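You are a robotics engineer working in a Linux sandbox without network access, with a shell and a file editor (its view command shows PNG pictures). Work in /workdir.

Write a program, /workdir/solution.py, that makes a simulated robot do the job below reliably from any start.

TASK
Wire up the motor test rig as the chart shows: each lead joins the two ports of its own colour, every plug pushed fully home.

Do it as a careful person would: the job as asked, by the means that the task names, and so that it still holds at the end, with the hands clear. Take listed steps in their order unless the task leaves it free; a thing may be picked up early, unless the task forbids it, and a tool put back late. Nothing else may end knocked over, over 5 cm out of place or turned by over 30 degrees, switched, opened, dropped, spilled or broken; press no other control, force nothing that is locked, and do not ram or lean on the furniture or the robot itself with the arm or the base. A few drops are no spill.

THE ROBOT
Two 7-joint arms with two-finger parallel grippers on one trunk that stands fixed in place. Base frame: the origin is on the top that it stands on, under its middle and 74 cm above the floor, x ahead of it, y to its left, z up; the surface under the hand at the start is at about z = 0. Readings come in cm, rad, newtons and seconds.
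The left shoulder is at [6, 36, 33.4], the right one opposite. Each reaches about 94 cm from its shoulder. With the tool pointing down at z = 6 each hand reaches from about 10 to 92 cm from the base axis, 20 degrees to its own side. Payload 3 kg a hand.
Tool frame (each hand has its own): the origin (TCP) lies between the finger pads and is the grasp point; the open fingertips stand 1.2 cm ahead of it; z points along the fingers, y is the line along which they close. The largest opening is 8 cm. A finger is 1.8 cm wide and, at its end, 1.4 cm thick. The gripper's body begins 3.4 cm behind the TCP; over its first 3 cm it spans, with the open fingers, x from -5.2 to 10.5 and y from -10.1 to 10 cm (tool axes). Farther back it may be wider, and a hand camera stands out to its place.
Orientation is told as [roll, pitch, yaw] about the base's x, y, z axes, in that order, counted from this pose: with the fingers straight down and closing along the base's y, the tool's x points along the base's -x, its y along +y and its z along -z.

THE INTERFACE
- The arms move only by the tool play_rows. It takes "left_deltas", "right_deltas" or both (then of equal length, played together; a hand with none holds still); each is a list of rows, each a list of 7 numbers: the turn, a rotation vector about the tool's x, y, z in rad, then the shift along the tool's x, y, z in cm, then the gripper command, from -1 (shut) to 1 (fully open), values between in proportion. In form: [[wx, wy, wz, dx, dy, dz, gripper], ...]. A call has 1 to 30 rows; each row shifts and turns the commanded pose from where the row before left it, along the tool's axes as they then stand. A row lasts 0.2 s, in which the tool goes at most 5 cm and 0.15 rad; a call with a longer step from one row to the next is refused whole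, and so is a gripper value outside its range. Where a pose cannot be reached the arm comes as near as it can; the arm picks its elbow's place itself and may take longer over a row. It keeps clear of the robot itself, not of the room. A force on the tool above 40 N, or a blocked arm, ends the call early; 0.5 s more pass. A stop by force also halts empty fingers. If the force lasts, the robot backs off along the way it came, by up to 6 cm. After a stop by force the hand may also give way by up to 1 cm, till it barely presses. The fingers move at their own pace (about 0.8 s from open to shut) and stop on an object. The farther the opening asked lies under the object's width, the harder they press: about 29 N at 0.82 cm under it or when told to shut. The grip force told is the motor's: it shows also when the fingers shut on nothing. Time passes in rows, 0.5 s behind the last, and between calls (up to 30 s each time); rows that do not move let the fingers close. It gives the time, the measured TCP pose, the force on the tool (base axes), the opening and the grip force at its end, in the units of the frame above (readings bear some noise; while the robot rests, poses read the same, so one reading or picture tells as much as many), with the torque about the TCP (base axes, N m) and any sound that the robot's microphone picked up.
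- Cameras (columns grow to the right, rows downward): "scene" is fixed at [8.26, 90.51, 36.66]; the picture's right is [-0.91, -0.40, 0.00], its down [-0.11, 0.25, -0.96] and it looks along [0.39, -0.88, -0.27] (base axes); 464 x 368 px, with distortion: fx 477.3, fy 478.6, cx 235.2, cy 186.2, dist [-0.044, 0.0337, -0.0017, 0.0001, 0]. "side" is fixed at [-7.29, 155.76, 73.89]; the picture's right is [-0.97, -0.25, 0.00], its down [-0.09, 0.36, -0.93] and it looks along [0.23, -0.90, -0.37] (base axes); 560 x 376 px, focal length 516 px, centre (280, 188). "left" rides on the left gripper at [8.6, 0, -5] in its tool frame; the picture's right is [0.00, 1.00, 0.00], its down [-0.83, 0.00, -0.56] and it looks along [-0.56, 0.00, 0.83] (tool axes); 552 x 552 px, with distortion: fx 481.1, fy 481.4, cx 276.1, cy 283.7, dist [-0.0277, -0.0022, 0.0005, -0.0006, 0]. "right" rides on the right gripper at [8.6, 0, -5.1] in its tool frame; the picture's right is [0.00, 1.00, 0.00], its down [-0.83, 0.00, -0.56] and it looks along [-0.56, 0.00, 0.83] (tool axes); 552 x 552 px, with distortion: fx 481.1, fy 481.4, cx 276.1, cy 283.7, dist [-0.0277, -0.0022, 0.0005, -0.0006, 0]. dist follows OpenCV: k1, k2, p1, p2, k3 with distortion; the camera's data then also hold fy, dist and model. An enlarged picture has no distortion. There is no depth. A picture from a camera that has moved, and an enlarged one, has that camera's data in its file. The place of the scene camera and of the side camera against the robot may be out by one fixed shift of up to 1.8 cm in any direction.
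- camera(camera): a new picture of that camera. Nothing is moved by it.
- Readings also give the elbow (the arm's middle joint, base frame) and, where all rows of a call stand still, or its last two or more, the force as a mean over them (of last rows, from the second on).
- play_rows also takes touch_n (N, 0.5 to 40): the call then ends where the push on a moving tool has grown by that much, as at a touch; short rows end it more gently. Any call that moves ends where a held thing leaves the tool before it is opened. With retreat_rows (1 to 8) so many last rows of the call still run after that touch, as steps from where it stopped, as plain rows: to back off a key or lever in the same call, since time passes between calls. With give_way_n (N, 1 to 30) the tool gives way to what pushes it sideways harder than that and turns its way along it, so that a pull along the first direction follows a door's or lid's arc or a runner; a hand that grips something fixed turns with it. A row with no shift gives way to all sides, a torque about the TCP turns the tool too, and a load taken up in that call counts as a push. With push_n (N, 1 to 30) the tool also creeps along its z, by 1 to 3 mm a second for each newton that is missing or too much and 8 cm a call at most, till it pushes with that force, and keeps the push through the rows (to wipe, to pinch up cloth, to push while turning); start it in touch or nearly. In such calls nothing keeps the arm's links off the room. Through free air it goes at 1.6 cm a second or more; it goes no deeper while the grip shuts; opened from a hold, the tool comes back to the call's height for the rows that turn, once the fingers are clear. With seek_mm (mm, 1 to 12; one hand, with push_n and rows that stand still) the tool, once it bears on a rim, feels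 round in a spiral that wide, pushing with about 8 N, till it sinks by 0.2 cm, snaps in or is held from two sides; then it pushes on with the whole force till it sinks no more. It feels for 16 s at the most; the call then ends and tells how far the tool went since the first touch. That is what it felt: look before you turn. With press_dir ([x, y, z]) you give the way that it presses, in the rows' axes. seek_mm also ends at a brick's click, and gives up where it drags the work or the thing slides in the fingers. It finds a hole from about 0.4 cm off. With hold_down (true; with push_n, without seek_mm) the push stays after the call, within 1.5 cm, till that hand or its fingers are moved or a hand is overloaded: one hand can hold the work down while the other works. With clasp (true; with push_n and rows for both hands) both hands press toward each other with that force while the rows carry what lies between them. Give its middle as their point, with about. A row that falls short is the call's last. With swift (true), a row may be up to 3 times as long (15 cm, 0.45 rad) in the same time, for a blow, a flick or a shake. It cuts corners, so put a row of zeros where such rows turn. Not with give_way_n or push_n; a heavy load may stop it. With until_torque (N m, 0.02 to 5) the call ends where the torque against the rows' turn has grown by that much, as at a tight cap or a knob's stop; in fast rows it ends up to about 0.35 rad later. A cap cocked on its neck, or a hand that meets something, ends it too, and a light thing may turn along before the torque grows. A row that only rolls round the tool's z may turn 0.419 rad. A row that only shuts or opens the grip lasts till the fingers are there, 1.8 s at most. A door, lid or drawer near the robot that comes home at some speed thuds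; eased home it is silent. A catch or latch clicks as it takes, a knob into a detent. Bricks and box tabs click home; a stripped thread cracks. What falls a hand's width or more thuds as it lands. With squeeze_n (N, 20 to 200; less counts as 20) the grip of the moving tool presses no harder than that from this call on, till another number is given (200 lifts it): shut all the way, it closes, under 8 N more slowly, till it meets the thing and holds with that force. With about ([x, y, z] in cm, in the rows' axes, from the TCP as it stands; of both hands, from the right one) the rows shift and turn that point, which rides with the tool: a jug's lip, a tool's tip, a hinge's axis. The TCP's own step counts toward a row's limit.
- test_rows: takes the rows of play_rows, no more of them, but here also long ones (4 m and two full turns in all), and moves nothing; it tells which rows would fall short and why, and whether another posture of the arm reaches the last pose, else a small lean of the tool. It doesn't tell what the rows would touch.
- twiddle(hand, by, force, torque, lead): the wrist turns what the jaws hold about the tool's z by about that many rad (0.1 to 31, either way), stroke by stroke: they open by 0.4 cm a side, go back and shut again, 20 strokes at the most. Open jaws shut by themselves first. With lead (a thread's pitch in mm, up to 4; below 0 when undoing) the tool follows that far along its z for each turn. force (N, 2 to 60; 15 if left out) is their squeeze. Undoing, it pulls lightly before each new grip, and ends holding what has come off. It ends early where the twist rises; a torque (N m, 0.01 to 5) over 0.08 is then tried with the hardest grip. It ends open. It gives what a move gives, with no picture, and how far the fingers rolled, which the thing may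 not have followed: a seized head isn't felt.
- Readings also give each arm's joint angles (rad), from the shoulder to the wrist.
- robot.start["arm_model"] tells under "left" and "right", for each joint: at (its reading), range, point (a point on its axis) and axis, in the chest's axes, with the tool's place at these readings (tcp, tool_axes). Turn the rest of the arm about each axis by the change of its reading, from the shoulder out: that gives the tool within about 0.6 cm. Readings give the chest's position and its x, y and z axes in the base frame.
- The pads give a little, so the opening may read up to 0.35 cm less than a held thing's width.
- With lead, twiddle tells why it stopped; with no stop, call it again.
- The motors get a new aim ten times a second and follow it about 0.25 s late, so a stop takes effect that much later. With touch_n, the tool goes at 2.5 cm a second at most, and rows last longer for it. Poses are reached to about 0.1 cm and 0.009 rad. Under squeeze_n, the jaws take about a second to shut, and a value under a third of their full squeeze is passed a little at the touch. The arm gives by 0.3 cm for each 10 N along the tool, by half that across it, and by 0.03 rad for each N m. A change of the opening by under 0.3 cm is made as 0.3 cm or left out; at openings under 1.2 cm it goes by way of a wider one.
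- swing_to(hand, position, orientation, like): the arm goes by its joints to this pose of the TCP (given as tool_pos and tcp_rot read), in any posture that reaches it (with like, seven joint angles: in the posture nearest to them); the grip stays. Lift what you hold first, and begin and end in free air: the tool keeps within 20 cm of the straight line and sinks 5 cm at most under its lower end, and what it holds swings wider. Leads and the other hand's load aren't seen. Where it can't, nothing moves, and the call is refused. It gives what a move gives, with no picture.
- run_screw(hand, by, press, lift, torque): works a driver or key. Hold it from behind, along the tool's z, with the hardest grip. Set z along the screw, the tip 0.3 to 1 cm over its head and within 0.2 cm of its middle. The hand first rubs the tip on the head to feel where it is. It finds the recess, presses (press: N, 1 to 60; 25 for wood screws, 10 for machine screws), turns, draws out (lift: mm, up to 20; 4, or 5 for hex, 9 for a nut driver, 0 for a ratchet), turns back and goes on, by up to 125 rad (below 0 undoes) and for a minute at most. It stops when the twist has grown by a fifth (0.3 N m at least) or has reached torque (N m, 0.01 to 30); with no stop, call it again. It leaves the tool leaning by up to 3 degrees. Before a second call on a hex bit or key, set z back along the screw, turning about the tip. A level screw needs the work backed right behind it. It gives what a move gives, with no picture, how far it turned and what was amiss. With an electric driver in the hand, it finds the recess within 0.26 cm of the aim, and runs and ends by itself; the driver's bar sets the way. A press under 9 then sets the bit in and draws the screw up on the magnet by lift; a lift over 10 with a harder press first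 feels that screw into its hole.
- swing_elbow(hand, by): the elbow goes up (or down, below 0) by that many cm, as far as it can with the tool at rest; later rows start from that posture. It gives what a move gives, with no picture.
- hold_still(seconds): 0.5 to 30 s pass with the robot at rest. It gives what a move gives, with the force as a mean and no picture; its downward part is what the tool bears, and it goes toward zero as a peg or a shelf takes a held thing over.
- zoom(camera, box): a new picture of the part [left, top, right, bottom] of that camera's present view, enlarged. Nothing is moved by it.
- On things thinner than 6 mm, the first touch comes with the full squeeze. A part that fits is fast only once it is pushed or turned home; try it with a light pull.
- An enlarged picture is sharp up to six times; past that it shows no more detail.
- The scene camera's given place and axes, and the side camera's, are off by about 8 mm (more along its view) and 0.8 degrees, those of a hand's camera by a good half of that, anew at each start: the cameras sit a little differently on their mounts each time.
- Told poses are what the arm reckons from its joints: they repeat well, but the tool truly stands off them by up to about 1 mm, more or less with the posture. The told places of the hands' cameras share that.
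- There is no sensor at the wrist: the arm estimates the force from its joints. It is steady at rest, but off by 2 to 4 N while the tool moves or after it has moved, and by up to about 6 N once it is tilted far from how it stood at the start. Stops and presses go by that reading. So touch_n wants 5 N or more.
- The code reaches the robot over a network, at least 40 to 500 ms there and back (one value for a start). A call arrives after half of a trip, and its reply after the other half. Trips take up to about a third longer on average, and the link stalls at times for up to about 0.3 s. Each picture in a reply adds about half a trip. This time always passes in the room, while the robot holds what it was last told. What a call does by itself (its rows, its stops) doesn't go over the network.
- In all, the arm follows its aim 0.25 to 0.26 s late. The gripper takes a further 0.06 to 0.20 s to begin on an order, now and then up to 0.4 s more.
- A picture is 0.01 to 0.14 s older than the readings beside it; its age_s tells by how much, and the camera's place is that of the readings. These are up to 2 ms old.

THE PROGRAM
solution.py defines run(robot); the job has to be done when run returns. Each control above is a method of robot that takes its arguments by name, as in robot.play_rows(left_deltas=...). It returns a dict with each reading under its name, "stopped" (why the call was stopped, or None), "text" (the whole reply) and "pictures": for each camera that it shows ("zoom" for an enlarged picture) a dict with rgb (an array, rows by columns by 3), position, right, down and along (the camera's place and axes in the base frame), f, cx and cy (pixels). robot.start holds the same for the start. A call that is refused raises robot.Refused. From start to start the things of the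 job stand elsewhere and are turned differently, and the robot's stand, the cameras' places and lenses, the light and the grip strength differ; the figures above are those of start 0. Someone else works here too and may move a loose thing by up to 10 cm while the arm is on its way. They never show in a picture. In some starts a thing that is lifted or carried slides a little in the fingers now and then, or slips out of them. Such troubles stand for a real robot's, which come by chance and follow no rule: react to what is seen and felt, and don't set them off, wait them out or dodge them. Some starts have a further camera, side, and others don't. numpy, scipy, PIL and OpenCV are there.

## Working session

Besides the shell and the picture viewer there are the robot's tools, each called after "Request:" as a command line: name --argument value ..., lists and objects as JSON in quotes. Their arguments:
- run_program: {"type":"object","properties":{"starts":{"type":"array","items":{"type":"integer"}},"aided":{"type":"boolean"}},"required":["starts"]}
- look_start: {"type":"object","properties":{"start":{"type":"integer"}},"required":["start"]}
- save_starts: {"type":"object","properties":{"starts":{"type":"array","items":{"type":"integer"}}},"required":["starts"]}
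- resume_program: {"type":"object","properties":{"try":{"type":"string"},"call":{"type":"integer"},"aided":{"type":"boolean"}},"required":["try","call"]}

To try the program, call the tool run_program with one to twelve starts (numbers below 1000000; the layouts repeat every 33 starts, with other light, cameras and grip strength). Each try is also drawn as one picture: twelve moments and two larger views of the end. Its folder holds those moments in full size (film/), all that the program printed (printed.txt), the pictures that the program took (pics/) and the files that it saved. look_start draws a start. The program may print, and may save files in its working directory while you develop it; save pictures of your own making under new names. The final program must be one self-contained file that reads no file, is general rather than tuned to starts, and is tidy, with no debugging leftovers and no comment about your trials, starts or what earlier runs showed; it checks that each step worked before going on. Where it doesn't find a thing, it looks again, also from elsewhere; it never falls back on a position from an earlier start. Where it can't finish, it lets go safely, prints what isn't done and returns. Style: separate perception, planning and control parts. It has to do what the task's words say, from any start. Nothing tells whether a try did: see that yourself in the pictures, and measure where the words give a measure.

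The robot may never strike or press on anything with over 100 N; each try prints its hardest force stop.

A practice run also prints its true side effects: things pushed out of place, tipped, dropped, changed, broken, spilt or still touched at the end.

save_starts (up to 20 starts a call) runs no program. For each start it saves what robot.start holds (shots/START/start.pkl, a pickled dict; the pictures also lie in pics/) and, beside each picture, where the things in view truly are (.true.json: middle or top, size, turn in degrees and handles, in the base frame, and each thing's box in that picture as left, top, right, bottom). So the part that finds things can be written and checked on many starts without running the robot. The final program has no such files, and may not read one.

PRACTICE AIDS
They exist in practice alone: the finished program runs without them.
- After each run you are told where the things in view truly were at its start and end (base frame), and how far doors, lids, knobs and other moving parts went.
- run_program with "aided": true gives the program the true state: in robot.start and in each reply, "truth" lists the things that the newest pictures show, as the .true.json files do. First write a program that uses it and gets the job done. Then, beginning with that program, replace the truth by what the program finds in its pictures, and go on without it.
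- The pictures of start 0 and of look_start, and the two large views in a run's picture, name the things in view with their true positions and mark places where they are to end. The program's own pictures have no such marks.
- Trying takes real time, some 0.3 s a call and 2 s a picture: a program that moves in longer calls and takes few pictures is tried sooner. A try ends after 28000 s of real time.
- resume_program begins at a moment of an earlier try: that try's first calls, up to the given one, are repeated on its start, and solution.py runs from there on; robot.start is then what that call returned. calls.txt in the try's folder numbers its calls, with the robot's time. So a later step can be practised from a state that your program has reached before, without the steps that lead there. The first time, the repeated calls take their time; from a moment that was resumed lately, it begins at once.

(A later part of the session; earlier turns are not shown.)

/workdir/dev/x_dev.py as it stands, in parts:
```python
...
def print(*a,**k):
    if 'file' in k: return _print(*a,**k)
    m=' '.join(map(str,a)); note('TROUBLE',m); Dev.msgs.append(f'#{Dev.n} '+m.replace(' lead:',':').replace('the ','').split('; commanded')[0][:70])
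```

```bash
cd /workdir && for s in 0 2 4 5 8 9; do grep -E 'fit [0-9]+ rest' runs/048_start$s/log.txt | sed -E 's/moved.*roll -?[0-9]+//; s/ +/ /g' | awk -v s=$s '{print s, $0}'; done | python3 -c "
import sys,re
for l in sys.stdin:
    m=re.search(r'slope (-?\d+) fit (\S+)(?: \| err \[(.*?)\] (\d+))?',l)
    e=[float(x) for x in m[3].split()] if m[3] else None
    if e is None or abs(int(m[1]))>2 or abs(int(m[4])-90)>4 or max(map(abs,e))>.22 or float(m[2])<.55: print(l.strip().replace(' fit','',1).replace('rest ',''))
"
```

```text
0  0 white [21.37 27.03 0.6 ] slope 0 fit 0.89
0  9 white [20.86 8.55 1.11] slope -19 fit 0.8 | err [-0.14 -0.05 0.11] 71
0  19 orange [23.23 -0.79 0.97] slope -23 fit 0.84 | err [-0.07 0.21 -0.03] 68
0  27 blue [25.66 -7.92 1.46] slope -36 fit 0.81 | err [-0.04 0.18 -0.04] 54
0  39 yellow [37.28 -1.95 1.05] slope 0 fit 0.35
0  50 yellow [37.54 -4.6 3.82] slope -27 fit 0.4 | err [-0.16 1. 0.12] 1
0  56 black [37.75 23.73 0.89] slope -19 fit 0.85 | err [-0.15 -0.07 -0.01] 72
2  0 white [24.65 26.2 0.59] slope 0 fit 0.88
2  6 white [21.54 4.08 0.6 ] slope 0 fit 0.84
2  23 white [24.95 -0.38 1.8 ] slope -31 fit 0.85
2  25 white [21.71 4.49 0.6 ] slope 0 fit 0.76
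2  39 orange [ 25.47 -12.08 0.6 ] slope -2 fit 0.81 | err [ 0.07 -0.18 -0.5 ] 82
2  40 orange [ 26.21 -12.26 0.58] slope 0 fit 0.55 | err [ 0.81 -0.36 -0.52] 82
2  49 blue [26.91 -6.36 1.29] slope -20 fit 0.91 | err [ 0.11 0.04 -0.11] 70
2  57 yellow [ 39.72 -16.61 0.63] slope -6 fit 0.92 | err [ 0.12 -0.11 -0.07] 83
2  65 black [38.01 23.56 0.95] slope -18 fit 0.86 | err [0.11 0.06 0.05] 72
2  74 black [20.12 -6.43 0.55] slope 0 fit 0.15
2  75 black [28.25 5.33 2.91] slope -5 fit 0.86 | err [0.15 0.03 0.01] 84
2  78 black [19.62 15.39 0.68] slope 11 fit 0.81 | err [ 0.12 0.09 -0.12] 99
2  83 black [55.31 20.13 0.49] slope 19 fit 0.38
2  84 black [39.56 -1.04 2.61] slope -19 fit 0.36
2  89 red [20.53 6.84 1.01] slope -22 fit 0.87 | err [ 0.13 -0.06 0.01] 69
4  0 white [21.74 13.53 0.6 ] slope 0 fit 0.89
4  6 white [21.21 4.83 0.61] slope 0 fit 0.84
4  16 orange [25.28 0.64 1.21] slope -16 fit 0.87 | err [0.08 0.04 0.01] 74
4  24 blue [ 29.46 -11.8 1.04] slope -13 fit 0.89 | err [ 0.06 0.1 -0.06] 76
4  32 yellow [ 33.05 -14.94 0.55] slope -2 fit 0.9 | err [ 0.05 0.16 -0.05] 85
4  40 black [19.93 8.26 1.16] slope -28 fit 0.9 | err [ 0.03 -0.14 -0.04] 62
4  49 black [26.92 11.27 1.39] slope -16 fit 0.69 | err [ 0.12 -0.03 0.09] 73
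4  57 red [28.37 24.94 0.55] slope -8 fit 0.86 | err [-0.03 -0.06 -0.15] 81
5  0 white [19.98 11.95 0.62] slope 0 fit 0.89
5  6 white [22.8 -7.66 0.61] slope -1 fit 0.88
5  19 orange [ 46.05 -21.17 0.8 ] slope -18 fit 0.9 | err [ 0.05 -0.07 -0.1 ] 73
5  20 orange [ 35.42 -20.46 0.55] slope 0 fit 0.15
5  29 blue [ 31.04 -19.33 1.33] slope -33 fit 0.89 | err [ 0.04 -0.03 -0.07] 57
5  37 yellow [ 32.12 -20.57 0.79] slope -19 fit 0.91 | err [ 0.02 0.03 -0.11] 72
5  48 black [36.21 20.36 0.59] slope 0 fit 0.69 | err [ 0.31 0.06 -0.11] 83
5  53 black [35.06 6.29 3.09] slope -1 fit 0.52
5  70 red [28.34 20.33 0.55] slope -2 fit 0.83 | err [ 0.14 0.13 -0.15] 83
8  0 white [22.63 19.62 0.6 ] slope 0 fit 0.88
8  6 white [20.46 5.64 0.73] slope -10 fit 0.89 | err [-0.04 0.04 -0.07] 81
8  25 orange [24.92 0.12 1.01] slope -17 fit 0.89 | err [-0.08 0.02 -0.09] 73
8  28 orange [ 26.38 -12.62 0.8 ] slope -17 fit 0.86 | err [-0.02 -0.02 0. ] 74
8  29 orange [ 37.99 -11.69 0.85] slope 21 fit 0.32
8  30 orange [ 23.51 -12.16 0.61] slope 3 fit 0.88 | err [ 0.01 -0.06 -0.59] 97
8  38 blue [ 32.34 -18.39 0.65] slope -15 fit 0.92 | err [-0.06 0.01 -0.15] 74
8  46 yellow [ 35.22 -16.25 0.56] slope -2 fit 0.84 | err [ 0.02 0.05 -0.14] 84
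8  55 yellow [33.14 -9.83 1.01] slope -22 fit 0.85 | err [ 0.04 -0.03 -0.29] 73
8  56 yellow [ 34.13 -11.14 1.05] slope 0 fit 0.4 | err [ 1.03 -1.34 -0.25] 73
8  58 yellow [ 17.94 -16.71 1.22] slope -25 fit 0.85 | err [-0.06 -0.01 0.12] 65
8  63 yellow [35.5 -3.71 5.07] slope -13 fit 0.61 | err [-2.2 1.89 1.37] 0
8  78 red [25.8 23.76 0.68] slope -12 fit 0.87 | err [-0.1 -0.14 -0.12] 76
9  0 white [20.13 13.52 0.56] slope 0 fit 0.84
9  9 white [17.66 -2.95 0.61] slope -1 fit 0.88
9  22 orange [24.37 -0.75 0.7 ] slope -19 fit 0.86 | err [ 0.07 0.15 -0.2 ] 72
9  23 orange [38.33 -0.57 1.11] slope 2 fit 0.23
9  24 orange [23.9 -5.12 0.64] slope -12 fit 0.89 | err [ 0.1 0.08 -0.16] 77
9  25 orange [32.98 1.81 1.05] slope 0 fit 0.51
9  26 orange [24.04 -6.43 0.62] slope -12 fit 0.84 | err [ 0.04 0.17 -0.18] 77
9  27 orange [36.42 -0.17 1.06] slope 0 fit 0.32
9  28 orange [23.06 -0.89 0.63] slope -16 fit 0.87 | err [ 0.06 0.11 -0.17] 75
9  44 yellow [26.89 -4.51 1.16] slope -9 fit 0.91 | err [ 0.09 0.09 -0.04] 80
9  46 yellow [26.09 -4.13 1.15] slope -11 fit 0.92 | err [ 0.09 0.07 -0.05] 79
9  55 black [45.88 13.02 0.55] slope 0 fit 0.14
9  56 black [37.85 24.62 0.83] slope -19 fit 0.87 | err [-0.05 0.12 0.03] 73
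```

```bash
cd /workdir && wc -l src/*.py && cat src/i_job.py
```

```text
   111 src/a_geometry.py
    55 src/b_things.py
    77 src/c_vision.py
   104 src/d1_rig.py
   119 src/d2_colours.py
   252 src/d3_plugs.py
   128 src/e_arm.py
   195 src/f_room.py
   464 src/g_plans.py
    98 src/h1_hands.py
    35 src/h2_eyes.py
   485 src/i_job.py
  2123 total
# =============================================================================
# The job
# =============================================================================

# The leans about the tool's axes, in degrees, through which a binding blade is rocked.
ROCKING = ((0, 0, 0), (0, 4, 0), (0, -4, 0), (3, 0, 3), (-3, 0, -3), (0, 9, 0), (0, -9, 0), (-3, 0, 5), (3, 0, -5), (0, 0, 0))


class Job:
    ROUNDS, ATTEMPTS = 3, 6

    def __init__(self, robot):
        self.hands, self.room, self.floor = Hands(robot), Room(), Floor()
        self.planner = Planner(robot.start, self.room, self.floor)
        self.arms = self.planner.arms
        self.eyes = Eyes(self.hands, self.arms)
        self.rigs = {}          # the rig's pose as each arm reckons it
        self.ports = {}         # colour: its two ports, the outer one first
        self.spots = {}         # colour: where its lead was last seen or left
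        self.loads = {}         # hand: what it holds

    def wire_up(self):
        self.study_rig()
        self.survey()
        for _ in range(self.ROUNDS):
            for colour in COLOURS:
                self.wire(colour)
            self.check_ports()
            if all(map(self.wired, COLOURS)):
                break

    def wired(self, colour):
        return all(port in self.room.seated for port in self.ports[colour])

    def wire(self, colour):
        """Plug in both ends of a lead, starting a plug anew after each trouble."""
        troubles, step = 0, self.connect
        while not self.wired(colour) and troubles < self.ATTEMPTS:
            try:
                step(self.errand(colour))
                step = self.connect
            except Trouble as trouble:
                print(f"{colour} lead: {trouble}")
                troubles += 1
                step = self.rearrange if isinstance(trouble, NoGrasp) else self.connect
                self.recover()
            if self.hands.pops:
                self.check_ports()

    def errand(self, colour):
        first, second = sorted(self.ports[colour], key=lambda port: port in self.room.seated)
        return self.planner.errand(PlugShape(colour), first, second if second in self.room.seated else None)

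    def connect(self, errand):
        giver = self.pick_up(errand)
        self.hand_over(giver, errand)
        self.plug_in(other(giver), errand)

    def rearrange(self, errand):
        """Lay a lead whose plugs cannot be taken down anew."""
        if errand.anchor is None:
            hand = self.pinch_up(errand.shape)
            self.set_down(hand)
            self.rest(hand)
        else:
            self.planner.note_mishap(self.spots[errand.shape.colour])
            hand, errand = self.unplug(errand.shape, errand.anchor_port)
            self.plug_in(hand, errand)

    def recover(self):
        """Put down what is still held, and bring both hands back."""
        for hand in sorted(HANDS, key=lambda hand: hand in self.loads):
            for step in (self.set_down, self.let_go, self.rest):
                try:
                    step(hand)
                except Trouble as trouble:
                    print(trouble)

    # --- moving ------------------------------------------------------------------------------------

    def go(self, hand, joints, load=None):
        """Swing to the posture; tells whether there was a way."""
        if np.abs(self.hands.joints(hand) - joints).max() < 0.02:
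            return True
        way = self.planner.route(hand, self.hands.state(), joints, load)
        for posture in way or ():
            self.hands.swing(hand, self.arms[hand], posture)
        return way is not None

    def go_to_any(self, hand, poses, dislike=0.0):
        joints, _, cost = self.planner.approaches(hand, np.array(poses), self.hands.width(hand),
                                                  near=self.hands.joints(hand))
        cost = cost + dislike
        cost[~self.planner.clear_of_partner(hand, joints, 8, self.hands.joints(other(hand)))] = np.inf
        return any(self.go(hand, joints[i]) for i in np.argsort(cost)[:3] if np.isfinite(cost[i]))

    def rest(self, hand):
        if not self.go(hand, self.planner.rests[hand]):
            raise Trouble(f"the {hand} arm found no way back")

    def look_at(self, hand, point, distance):
        ways = np.array(list(itertools.product((0, -40, 40, -80, 80), (0, -14, 12)))) * DEG
        poses = [viewing_pose(point, distance, yaw, STRAIGHT_DOWN + lean) for yaw, lean in ways]
        return self.go_to_any(hand, poses, np.abs(ways) @ (0.3, 4))

    # --- getting to know the bench -----------------------------------------------------------------

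    def study_rig(self):
        for hand in HANDS:
            pose = self.hands.pose(hand)
            self.hands.slide(hand, shifted(pose, max(36 - pose[2, 3], 0.1) * UP), 4)
        self.rest("right")
        for place in ((35, 3, 0), (25, 12, 0), (40, 18, 0), (35, -12, 0), (20, -5, 0)):
            if self.look_at("left", np.array(place), 44):
                self.room.rig = find_rig(self.eyes.view("left"))
                if self.room.rig is not None:
                    break
        else:
            raise Trouble("the rig was not found")
        for hand in HANDS:
            self.study_camera(hand)
            self.rest(hand)

    def study_camera(self, hand):
        """See the ports from several sides, to learn the camera's mount and colours and the rig's pose."""
        middle, views = apply(self.room.rig, (-3.5, 3, 2.6)), []
        for distance, yaw, pitch in ((38, 0, 34), (27, 0, 5), (27, 50, 5), (27, 95, 0), (27, 95, 28), (27, 140, 30)):
            if self.go_to_any(hand, [viewing_pose(middle, distance + more, -self.arms[hand].side * yaw * DEG, pitch * DEG)
                                     for more in (0, 6)], (0, 1)):
                views.append(self.eyes.view(hand))
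        self.eyes.mounts[hand], self.rigs[hand] = calibrate(views, self.room.rig)
        self.room.rig = self.rigs[hand]
        self.eyes.palettes[hand] = palette = Palette(views[0], self.room.rig)
        names = [palette.port_colour(views[0], place) for place in apply(self.room.rig, PORT_PLACES)]
        if all(names.count(colour) == 2 for colour in COLOURS):
            outward = np.argsort(-length(PORT_PLACES - (0, 3, 0)))
            self.ports = {colour: [port for port in outward if names[port] == colour] for colour in COLOURS}

    def survey(self):
        """Look the whole bench over for the chart and the loose leads."""
        views = []
        for hand in HANDS:
            for x, y in ((15, 19), (40, 22)):
                if self.look_at(hand, np.array([x, self.arms[hand].side * y, 0]), 46):
                    views.append(self.eyes.view(hand))
                    self.floor.take_in(views[-1], self.room)
            self.rest(hand)
        if self.room.chart is None:
            self.room.chart = find_chart(self.floor)
        for colour in COLOURS:
            shape = PlugShape(colour)
            if not any(port in self.room.seated for port in self.ports[colour]):
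                found = distinct([plug for view in views for plug in find_plugs(view, shape, self.room)], shape)
                places = [shape.centre(plug) for _, plug in found[:1]] + [p for p, _ in self.floor.strands(colour)]
                self.spots.update({colour: place for place in places[:1]})

    def check_ports(self):
        self.hands.pops = 0
        self.rest("right")
        for yaw in (-50, -100, 0):
            if self.go_to_any("left", [viewing_pose(apply(self.room.rig, (-3.5, 4, 3)), 29, yaw * DEG, 0)]):
                self.hands.fingers("left", 8)
                self.port_views = getattr(self, "port_views", []) + [self.eyes.view("left")] + [
                    self.eyes.close_view("left", apply(self.room.rig, place), 14) for place in ((0, -2, 3), (-4, 9, 3))]
        self.rest("left")

    # --- taking a lead up --------------------------------------------------------------------------

    def look_for(self, errand):
        """Find the lead's loose plugs from above: the hand that sees them, and each (score, pose)."""
        shape = errand.shape
        for attempt in range(3):
            if attempt == 2 and errand.anchor is None or shape.colour not in self.spots:
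                self.survey()
            spot = self.spots.get(shape.colour, self.room.port(errand.port))
            if errand.anchor is not None and attempt:
                spot = errand.anchor + (3 - 2 * attempt) * 5 * np.cross(UP, unit(spot - errand.anchor))
            hand = "left" if spot[1] > 0 else "right"
            self.rest(other(hand))
            self.hands.fingers(hand, 8)
            if self.look_at(hand, spot * (1, 1, 0), 34 + 5 * attempt):
                view = self.eyes.view(hand)
                self.floor.take_in(view, self.room)
                found = [(score, plug) for score, plug in find_plugs(view, shape, self.room)
                         if errand.anchor is None or length(plug[:3, 3] - errand.anchor) < CABLE_LENGTH + 3]
                if found:
                    self.spots[shape.colour] = shape.centre(found[0][1])
                    return hand, found[:2]
        raise NoGrasp("no loose plug was found")

    def look_from_side(self, hand, shape, plug):
        """A close view of a lying plug from its side, in a list that is empty if there is no way to one."""
        middle, yaw = shape.centre(plug), np.arctan2(plug[1, 2], plug[0, 2])
        ways = np.array(list(itertools.product((-90, 90), (0, -25, 25, -50, 50), (0, 10), (26, 33))))
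        poses = np.array([viewing_pose(middle, far, yaw + (side + off) * DEG, pitch * DEG)
                          for side, off, pitch, far in ways])
        rays = middle + np.arange(2, 14, 2)[:, None, None] * unit((poses @ CAMERA)[:, :3, 3] - middle)
        hidden = 5 * (self.room.distance(rays).min(0) < 0.5) + (self.room.loop_distance(rays).min(0) < 0)
        found = self.go_to_any(hand, poses, np.abs(ways) @ (0, 0.03, 0.08, 0.08) + hidden)
        return [self.eyes.close_view(hand, middle + UP, 10)] if found else []

    def choose_pick(self, errand):
        """The best grasp, with its plug, the roll of that plug's blade, and the side to which the cable bends."""
        shape = errand.shape
        hand, found = self.look_for(errand)
        for _, plug, above in ranked((min((pick.cost for pick in self.planner.picks(shape, plug)), default=50) - 5 * score,
                                      plug, self.eyes.close_view(hand, shape.centre(plug), 10)) for score, plug in found):
            views = [above] + self.look_from_side(hand, shape, plug)
            plug, fit = locate_resting_plug(views, shape, plug, self.room)
            if fit > 0.4:
                roll = turn("z", resting_roll(views, shape, plug) if shape.keyed else 0)
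                curl = self.floor.curl(shape, plug) * (errand.anchor is None)
                for pick in self.planner.useful_picks(errand, plug @ roll, curl):
                    return pick, plug, roll, curl
        raise NoGrasp("no plug can be taken where it lies")

    def pick_up(self, errand):
        """Take a plug by its front end, across the fingers; tells with which hand."""
        shape = errand.shape
        pick, plug, roll, curl = self.choose_pick(errand)
        with self.planner.venture(pick.pose[:3, 3]):
            self.hover(pick)
            near = self.eyes.close_view(pick.hand, shape.points(plug, 2.0)[0], 7)
            plug, (fit,) = fit_plug([near], [1e-3], shape, plug, (0.03, 0.3, 0.2, 0.1, 0.02))
            if fit < 0.4:
                raise Trouble("the plug is not where it was seen")
            for play in (0.1, 0.0, -0.1):
                pose = self.planner.front_grasp(shape, plug, *pick.way, play)
                if pose is not None:
                    break
            else:
                raise Trouble("there is no room for the fingers")
            self.grasp(pick.hand, pose, PICK_OPENING, (0.8, 1.35))
        hold = centred(inverse(self.hands.pose(pick.hand)) @ plug @ roll)
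        self.take_up(pick.hand, Load(shape, hold, errand.anchor, curl @ pose[:3, :3]))
        return pick.hand

    def pinch_up(self, shape):
        """Take a loose lead by any part of it; tells with which hand."""
        picks = self.planner.pinches(shape.colour)
        if not picks:
            raise Trouble("no part of it can be taken")
        pick = picks[0]
        with self.planner.venture(pick.pose[:3, 3]):
            self.hover(pick)
            self.grasp(pick.hand, pick.pose, PINCH_OPENING, (0.15, 1.6))
        self.take_up(pick.hand, Load(shape, make_pose((0, 0, 0.9)) @ turn("y", 90 * DEG)))
        return pick.hand

    def unplug(self, shape, port):
        """Draw a plug out of its port again; gives the hand that holds it and the errand back."""
        hand, load = self.grasp_standing(shape, port)
        self.hands.shift(hand, 2.5 * UP, 0.25)
        self.hands.pops = 0
        del self.room.seated[port]
        self.take_up(hand, load, 0.8 * (self.spots[shape.colour] - self.room.port(port)) * (1, 1, 0))
        return hand, self.planner.errand(shape, port, None)

    def grasp_standing(self, shape, port):
        """Take hold of the plug that stands in the port, with its cable out between the fingers."""
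        cable = self.room.seated.pop(port)
        options = self.planner.standing_grasps(shape, port, cable)
        self.room.seated[port] = cable
        for _, hand, grip, way in options[:4]:
            self.rest(other(hand))
            self.hands.fingers(hand, RELEASE_OPENING + 1)
            if self.go(hand, way.hover):
                self.room.rig = self.rigs[hand]
                seat = seated_pose(self.room.rig, port, shape)
                pose = seat @ turn("z", way.roll) @ inverse(grip)
                self.grasp(hand, pose, RELEASE_OPENING, (0.8, 1.35), 2.3)
                return hand, Load(shape, inverse(pose) @ seat, None, cable @ pose[:3, :3])
        raise Trouble("there is no way to the plug in its port")

    def hover(self, pick):
        self.rest(other(pick.hand))
        self.hands.fingers(pick.hand, PICK_OPENING + 1.5)
        if not self.go(pick.hand, pick.hover):
            raise Trouble("there is no way to the lead")

    def grasp(self, hand, pose, opening, widths, slow=1.0):
        """Come in along the fingers and shut them; what they hold has to be as wide as expected."""
        self.hands.opening[hand] = opening
        self.hands.slide(hand, backed(pose, slow), 1.2)
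        self.hands.slide(hand, pose, 0.4)
        self.hands.fingers(hand, 0)
        if not widths[0] < self.hands.width(hand) < widths[1]:
            raise Trouble("the grasp missed")

    def take_up(self, hand, load, toward=np.zeros(3)):
        self.loads[hand] = load
        self.floor.forget(load.shape.colour)
        pose = self.hands.pose(hand)
        _, top, _ = self.planner.lift(hand, self.hands.joints(hand), pose, load, toward)
        rise = min(top[2, 3] - pose[2, 3], 3)
        self.hands.trace(hand, [shifted(pose, rise * UP), top], 1.5)

    # --- passing a plug on -------------------------------------------------------------------------

    def hand_over(self, giver, errand):
        """Pass the plug to the other hand, which takes it from behind, pointing along the fingers."""
        shape, taker, load = errand.shape, other(giver), self.loads[giver]
        grip, insertions = self.planner.takers_grip(taker, errand)
        for meeting in self.planner.meetings(giver, self.hands.joints(giver), load, errand, grip, insertions)[:6]:
            if self.go(giver, meeting.giving, load):
                self.hands.fingers(taker, TAKE_OPENING)
                if self.go(taker, meeting.hover):
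                    break
        else:
            raise Trouble("the hands cannot meet")
        view = self.eyes.grip_view(taker, giver, shape.centre(load.hold), 7)
        seen, fit = track_plug(view, 0.1, shape, load.hold, (0.2, 0.02, 0.15, 0.02, 0.15))
        pose = self.hands.pose(giver) @ (seen if fit > 0.5 else load.hold) @ turn("z", meeting.roll) @ inverse(grip)
        self.grasp(taker, pose, TAKE_OPENING, (0.8, 1.35))
        hold = grip @ turn("z", -meeting.roll if shape.keyed else 0)
        self.loads = {taker: Load(shape, hold, load.anchor, meeting.curl)}
        self.hands.fingers(giver, PICK_OPENING + 1)
        self.hands.slide(giver, backed(self.hands.pose(giver), HOVER))
        self.rest(giver)
        self.measure_hold(taker)

    def measure_hold(self, hand):
        """See how the plug sits in the fingers."""
        load, shape = self.loads[hand], self.loads[hand].shape
        view = self.eyes.grip_view(hand, hand, shape.points(load.hold, 1.8)[0], 5)
        hold, fit = track_plug(view, 0.03, shape, load.hold, (0.25, 0.1, 0.25, 0.01, 0.1))
        if shape.keyed:
            blade, blade_fit = track_blade([view], shape, hold)
            hold = blade if blade_fit > 0.6 else hold
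        if fit < 0.4 or hold[2, 2] < np.cos(22 * DEG):
            raise Trouble("the plug sits badly in the fingers")
        load.hold = centred(hold)

    # --- plugging in and putting down --------------------------------------------------------------

    def plug_in(self, hand, errand):
        shape, load, self.room.rig = errand.shape, self.loads[hand], self.rigs[hand]
        ways = self.planner.insertions(hand, errand, load.hold, (0, np.pi) if shape.keyed else ROLLS,
                                       self.hands.joints(hand), load.curl)
        way = self.lay_down(hand, errand, ways) if load.anchor is None else self.go_over_port(hand, ways)
        (self.push_blade_home if shape.keyed else self.push_pin_home)(hand, errand, way.roll)
        self.room.seated[errand.port] = BEARINGS[bearing_of(self.hands.pose(hand)[:3, :3] @ load.curl)]
        if load.anchor is not None:
            self.room.loops.append(self.ports[shape.colour])
        del self.loads[hand]
        self.let_go(hand)
        self.rest(hand)

    def go_over_port(self, hand, ways):
        """Go to the first of the insertions to which there is a way, and give it."""
        for way in ways[:4]:
            if self.go(hand, way.hover, self.loads[hand]):
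                return way
        raise Trouble("there is no way to the port")

    def lay_down(self, hand, errand, ways):
        """Go to the port so that the lead's other plug comes to lie beside the rig; gives the insertion."""
        load = self.loads[hand]
        for first, poses, way in itertools.islice(self.planner.lay_downs(hand, errand, ways, load.curl), 4):
            if self.go(hand, first, load):
                out = unit((poses[0] - way.pose)[:3, 3] * (1, 1, 0))
                self.hands.trace(hand, poses[1:], 1.2)
                self.planner.note_laying(errand.port, out)
                self.spots[load.shape.colour] = self.room.port(errand.port) + 12 * out
                return way
        raise Trouble("there is no way to lay the lead down")

    def push_pin_home(self, hand, errand, roll):
        """Feel for the hole and push till the plug snaps in, coming from another side each time."""
        load, port = self.loads[hand], self.room.port(errand.port)
        seat = seated_pose(self.room.rig, errand.port, errand.shape) @ turn("z", roll)
        favoured = unit((self.spots[errand.shape.colour] - port if load.anchor is None else port - load.anchor) * (1, 1, 0))
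        for shifts in itertools.islice(self.planner.entries(errand, load, seat @ inverse(load.hold), favoured), 5):
            self.hands.trace(hand, [shifted(seat @ inverse(load.hold), by) for by in shifts], 0.6)
            if self.hands.press(hand, 30, seek_mm=4):
                return
            self.hands.slide(hand, shifted(seat @ inverse(load.hold), HOVER * UP), 1.0)
            self.measure_hold(hand)
        raise Trouble("the plug did not snap in")

    def push_blade_home(self, hand, errand, roll):
        """Line the blade up with its slot, tap about for that, and push till the plug snaps in."""
        for _ in range(4):
            mouth = self.line_up_blade(hand, errand, roll)
            if self.tap_for_slot(hand, mouth) and self.rock_home(hand):
                return
            self.hands.shift(hand, 3.5 * UP, 1.0)
            self.measure_hold(hand)
        raise Trouble("the plug did not snap in")

    def line_up_blade(self, hand, errand, roll):
        """Measure the blade in the fingers against several backgrounds, and the port from close by.
        Gives the plug's pose with its tip in the slot's mouth."""
        load, shape, views = self.loads[hand], errand.shape, []
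        mouth = shifted(seated_pose(self.room.rig, errand.port, shape), shape.pin * UP)
        for height in (7.5, 5, 2.5):
            self.hands.slide(hand, shifted(mouth @ turn("z", roll) @ inverse(load.hold), height * UP))
            views.append(self.eyes.grip_view(hand, hand, load.hold[:3, 3], 4))
        hold, fit = track_blade(views, shape, load.hold)
        load.hold = hold if fit > 0.58 else load.hold
        self.hands.shift(hand, 1.5 * UP)
        ways = [way for half in (0, np.pi)
                for way in self.planner.insertions(hand, errand, load.hold, [roll + half], self.hands.joints(hand))]
        mouth = mouth @ turn("z", self.go_over_port(hand, ways).roll)
        self.hands.slide(hand, shifted(mouth @ inverse(load.hold), 2.5 * UP))
        place = mouth[:3, 3]
        disc = locate_discs(self.eyes.close_view(hand, place, 5), place[None], 0.2)[0]
        return shifted(mouth, disc - place) if length(disc - place) < 0.3 else mouth

    def tap(self, hand, plug):
        """Set the held plug down lightly at this pose; gives where it came to rest."""
        load, now = self.loads[hand], self.hands.pose(hand)
        goal = plug @ inverse(load.hold)
        self.hands.trace(hand, [shifted(now, ((goal - now)[2, 3] + 0.5) * UP), shifted(goal, 0.5 * UP),
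                                shifted(goal, 0.3 * UP)], 0.7)
        self.hands.touch(hand, shifted(goal, -0.9 * UP))
        return self.hands.pose(hand) @ load.hold

    def tap_for_slot(self, hand, mouth):
        """Tap till the blade sinks into the slot; tells whether it did.

        The picture leaves the tip's place open along the line of sight, which a tap beside the slot settles."""
        load, search = self.loads[hand], SlotSearch(mouth)
        tip = self.tap(hand, shifted(mouth @ make_pose((0, 0.6, 0)), 0.3 * UP))[:3, 3]
        sight = tip - (self.hands.pose(hand) @ CAMERA)[:3, 3]
        load.hold = shifted(load.hold, (mouth[2, 3] - tip[2]) * sight / sight[2] @ self.hands.pose(hand)[:3, :3])
        for _ in range(9):
            plug = self.tap(hand, search.best())
            if plug[2, 3] < mouth[2, 3] - 0.22:
                return True
            search.rule_out(plug)
        return False

    def rock_home(self, hand):
        """Push on a blade that has entered its slot, rocking it where it binds; tells whether it snapped in."""
        tip, leaning, snapped = self.loads[hand].hold[:3, 3], np.zeros(3), self.hands.heard("snap")
        for lean in np.array(ROCKING) * DEG:
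            if snapped:
                break
            snapped, leaning = self.hands.rock(hand, 24, lean - leaning, tip), lean
        return self.hands.press(hand, 30, seek_mm=1) or snapped

    def set_down(self, hand):
        """Lay what the hand holds on a bare part of the table, and let go of it there."""
        load = self.loads.pop(hand, None)
        if load is None:
            return
        self.spots[load.shape.colour] = self.hands.pose(hand)[:3, 3]
        if self.hands.width(hand) > 0.12:
            self.take_up(hand, load)
            del self.loads[hand]
            for first, poses in itertools.islice(self.planner.set_downs(hand, self.hands.joints(hand), load), 4):
                if self.go(hand, first, load):
                    self.spots[load.shape.colour] = (0.3 * poses[0] + 0.7 * poses[-1])[:3, 3]
                    self.hands.trace(hand, poses[1:], 1.2)
                    break
            self.let_go(hand)

    def let_go(self, hand):
        """Open the fingers and draw back; they open wide as soon as they can, to shed the cable."""
        if self.hands.opening[hand] > 5 or np.abs(self.hands.joints(hand) - self.planner.rests[hand]).max() < 0.1:
            return
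        self.hands.fingers(hand, max(self.hands.opening[hand], RELEASE_OPENING))
        self.hands.slide(hand, backed(self.hands.pose(hand), 2.3), 0.8)
        while self.planner.finger_clearance(self.hands.pose(hand), 6) < 0.1:
            self.hands.shift(hand, 1.5 * UP, 0.8)
        self.hands.fingers(hand, 6)
        self.hands.slide(hand, backed(self.hands.pose(hand), 6))


def centred(hold):
    """The hold once the fingers have pressed the plug into their middle plane."""
    along = hold[:3, 2]
    return shifted(tilted(hold, np.cross(along, unit(along * (1, 0, 1)))), (0, -hold[1, 3], 0))


def run(robot):
    job = Job(robot)
    try:
        job.wire_up()
    except Trouble as trouble:
        print(trouble)
        job.recover()
    missing = [colour for colour in COLOURS if not job.ports or not job.wired(colour)]
    print(f"Not wired: {', '.join(missing)}." if missing else "All leads are wired.")
```

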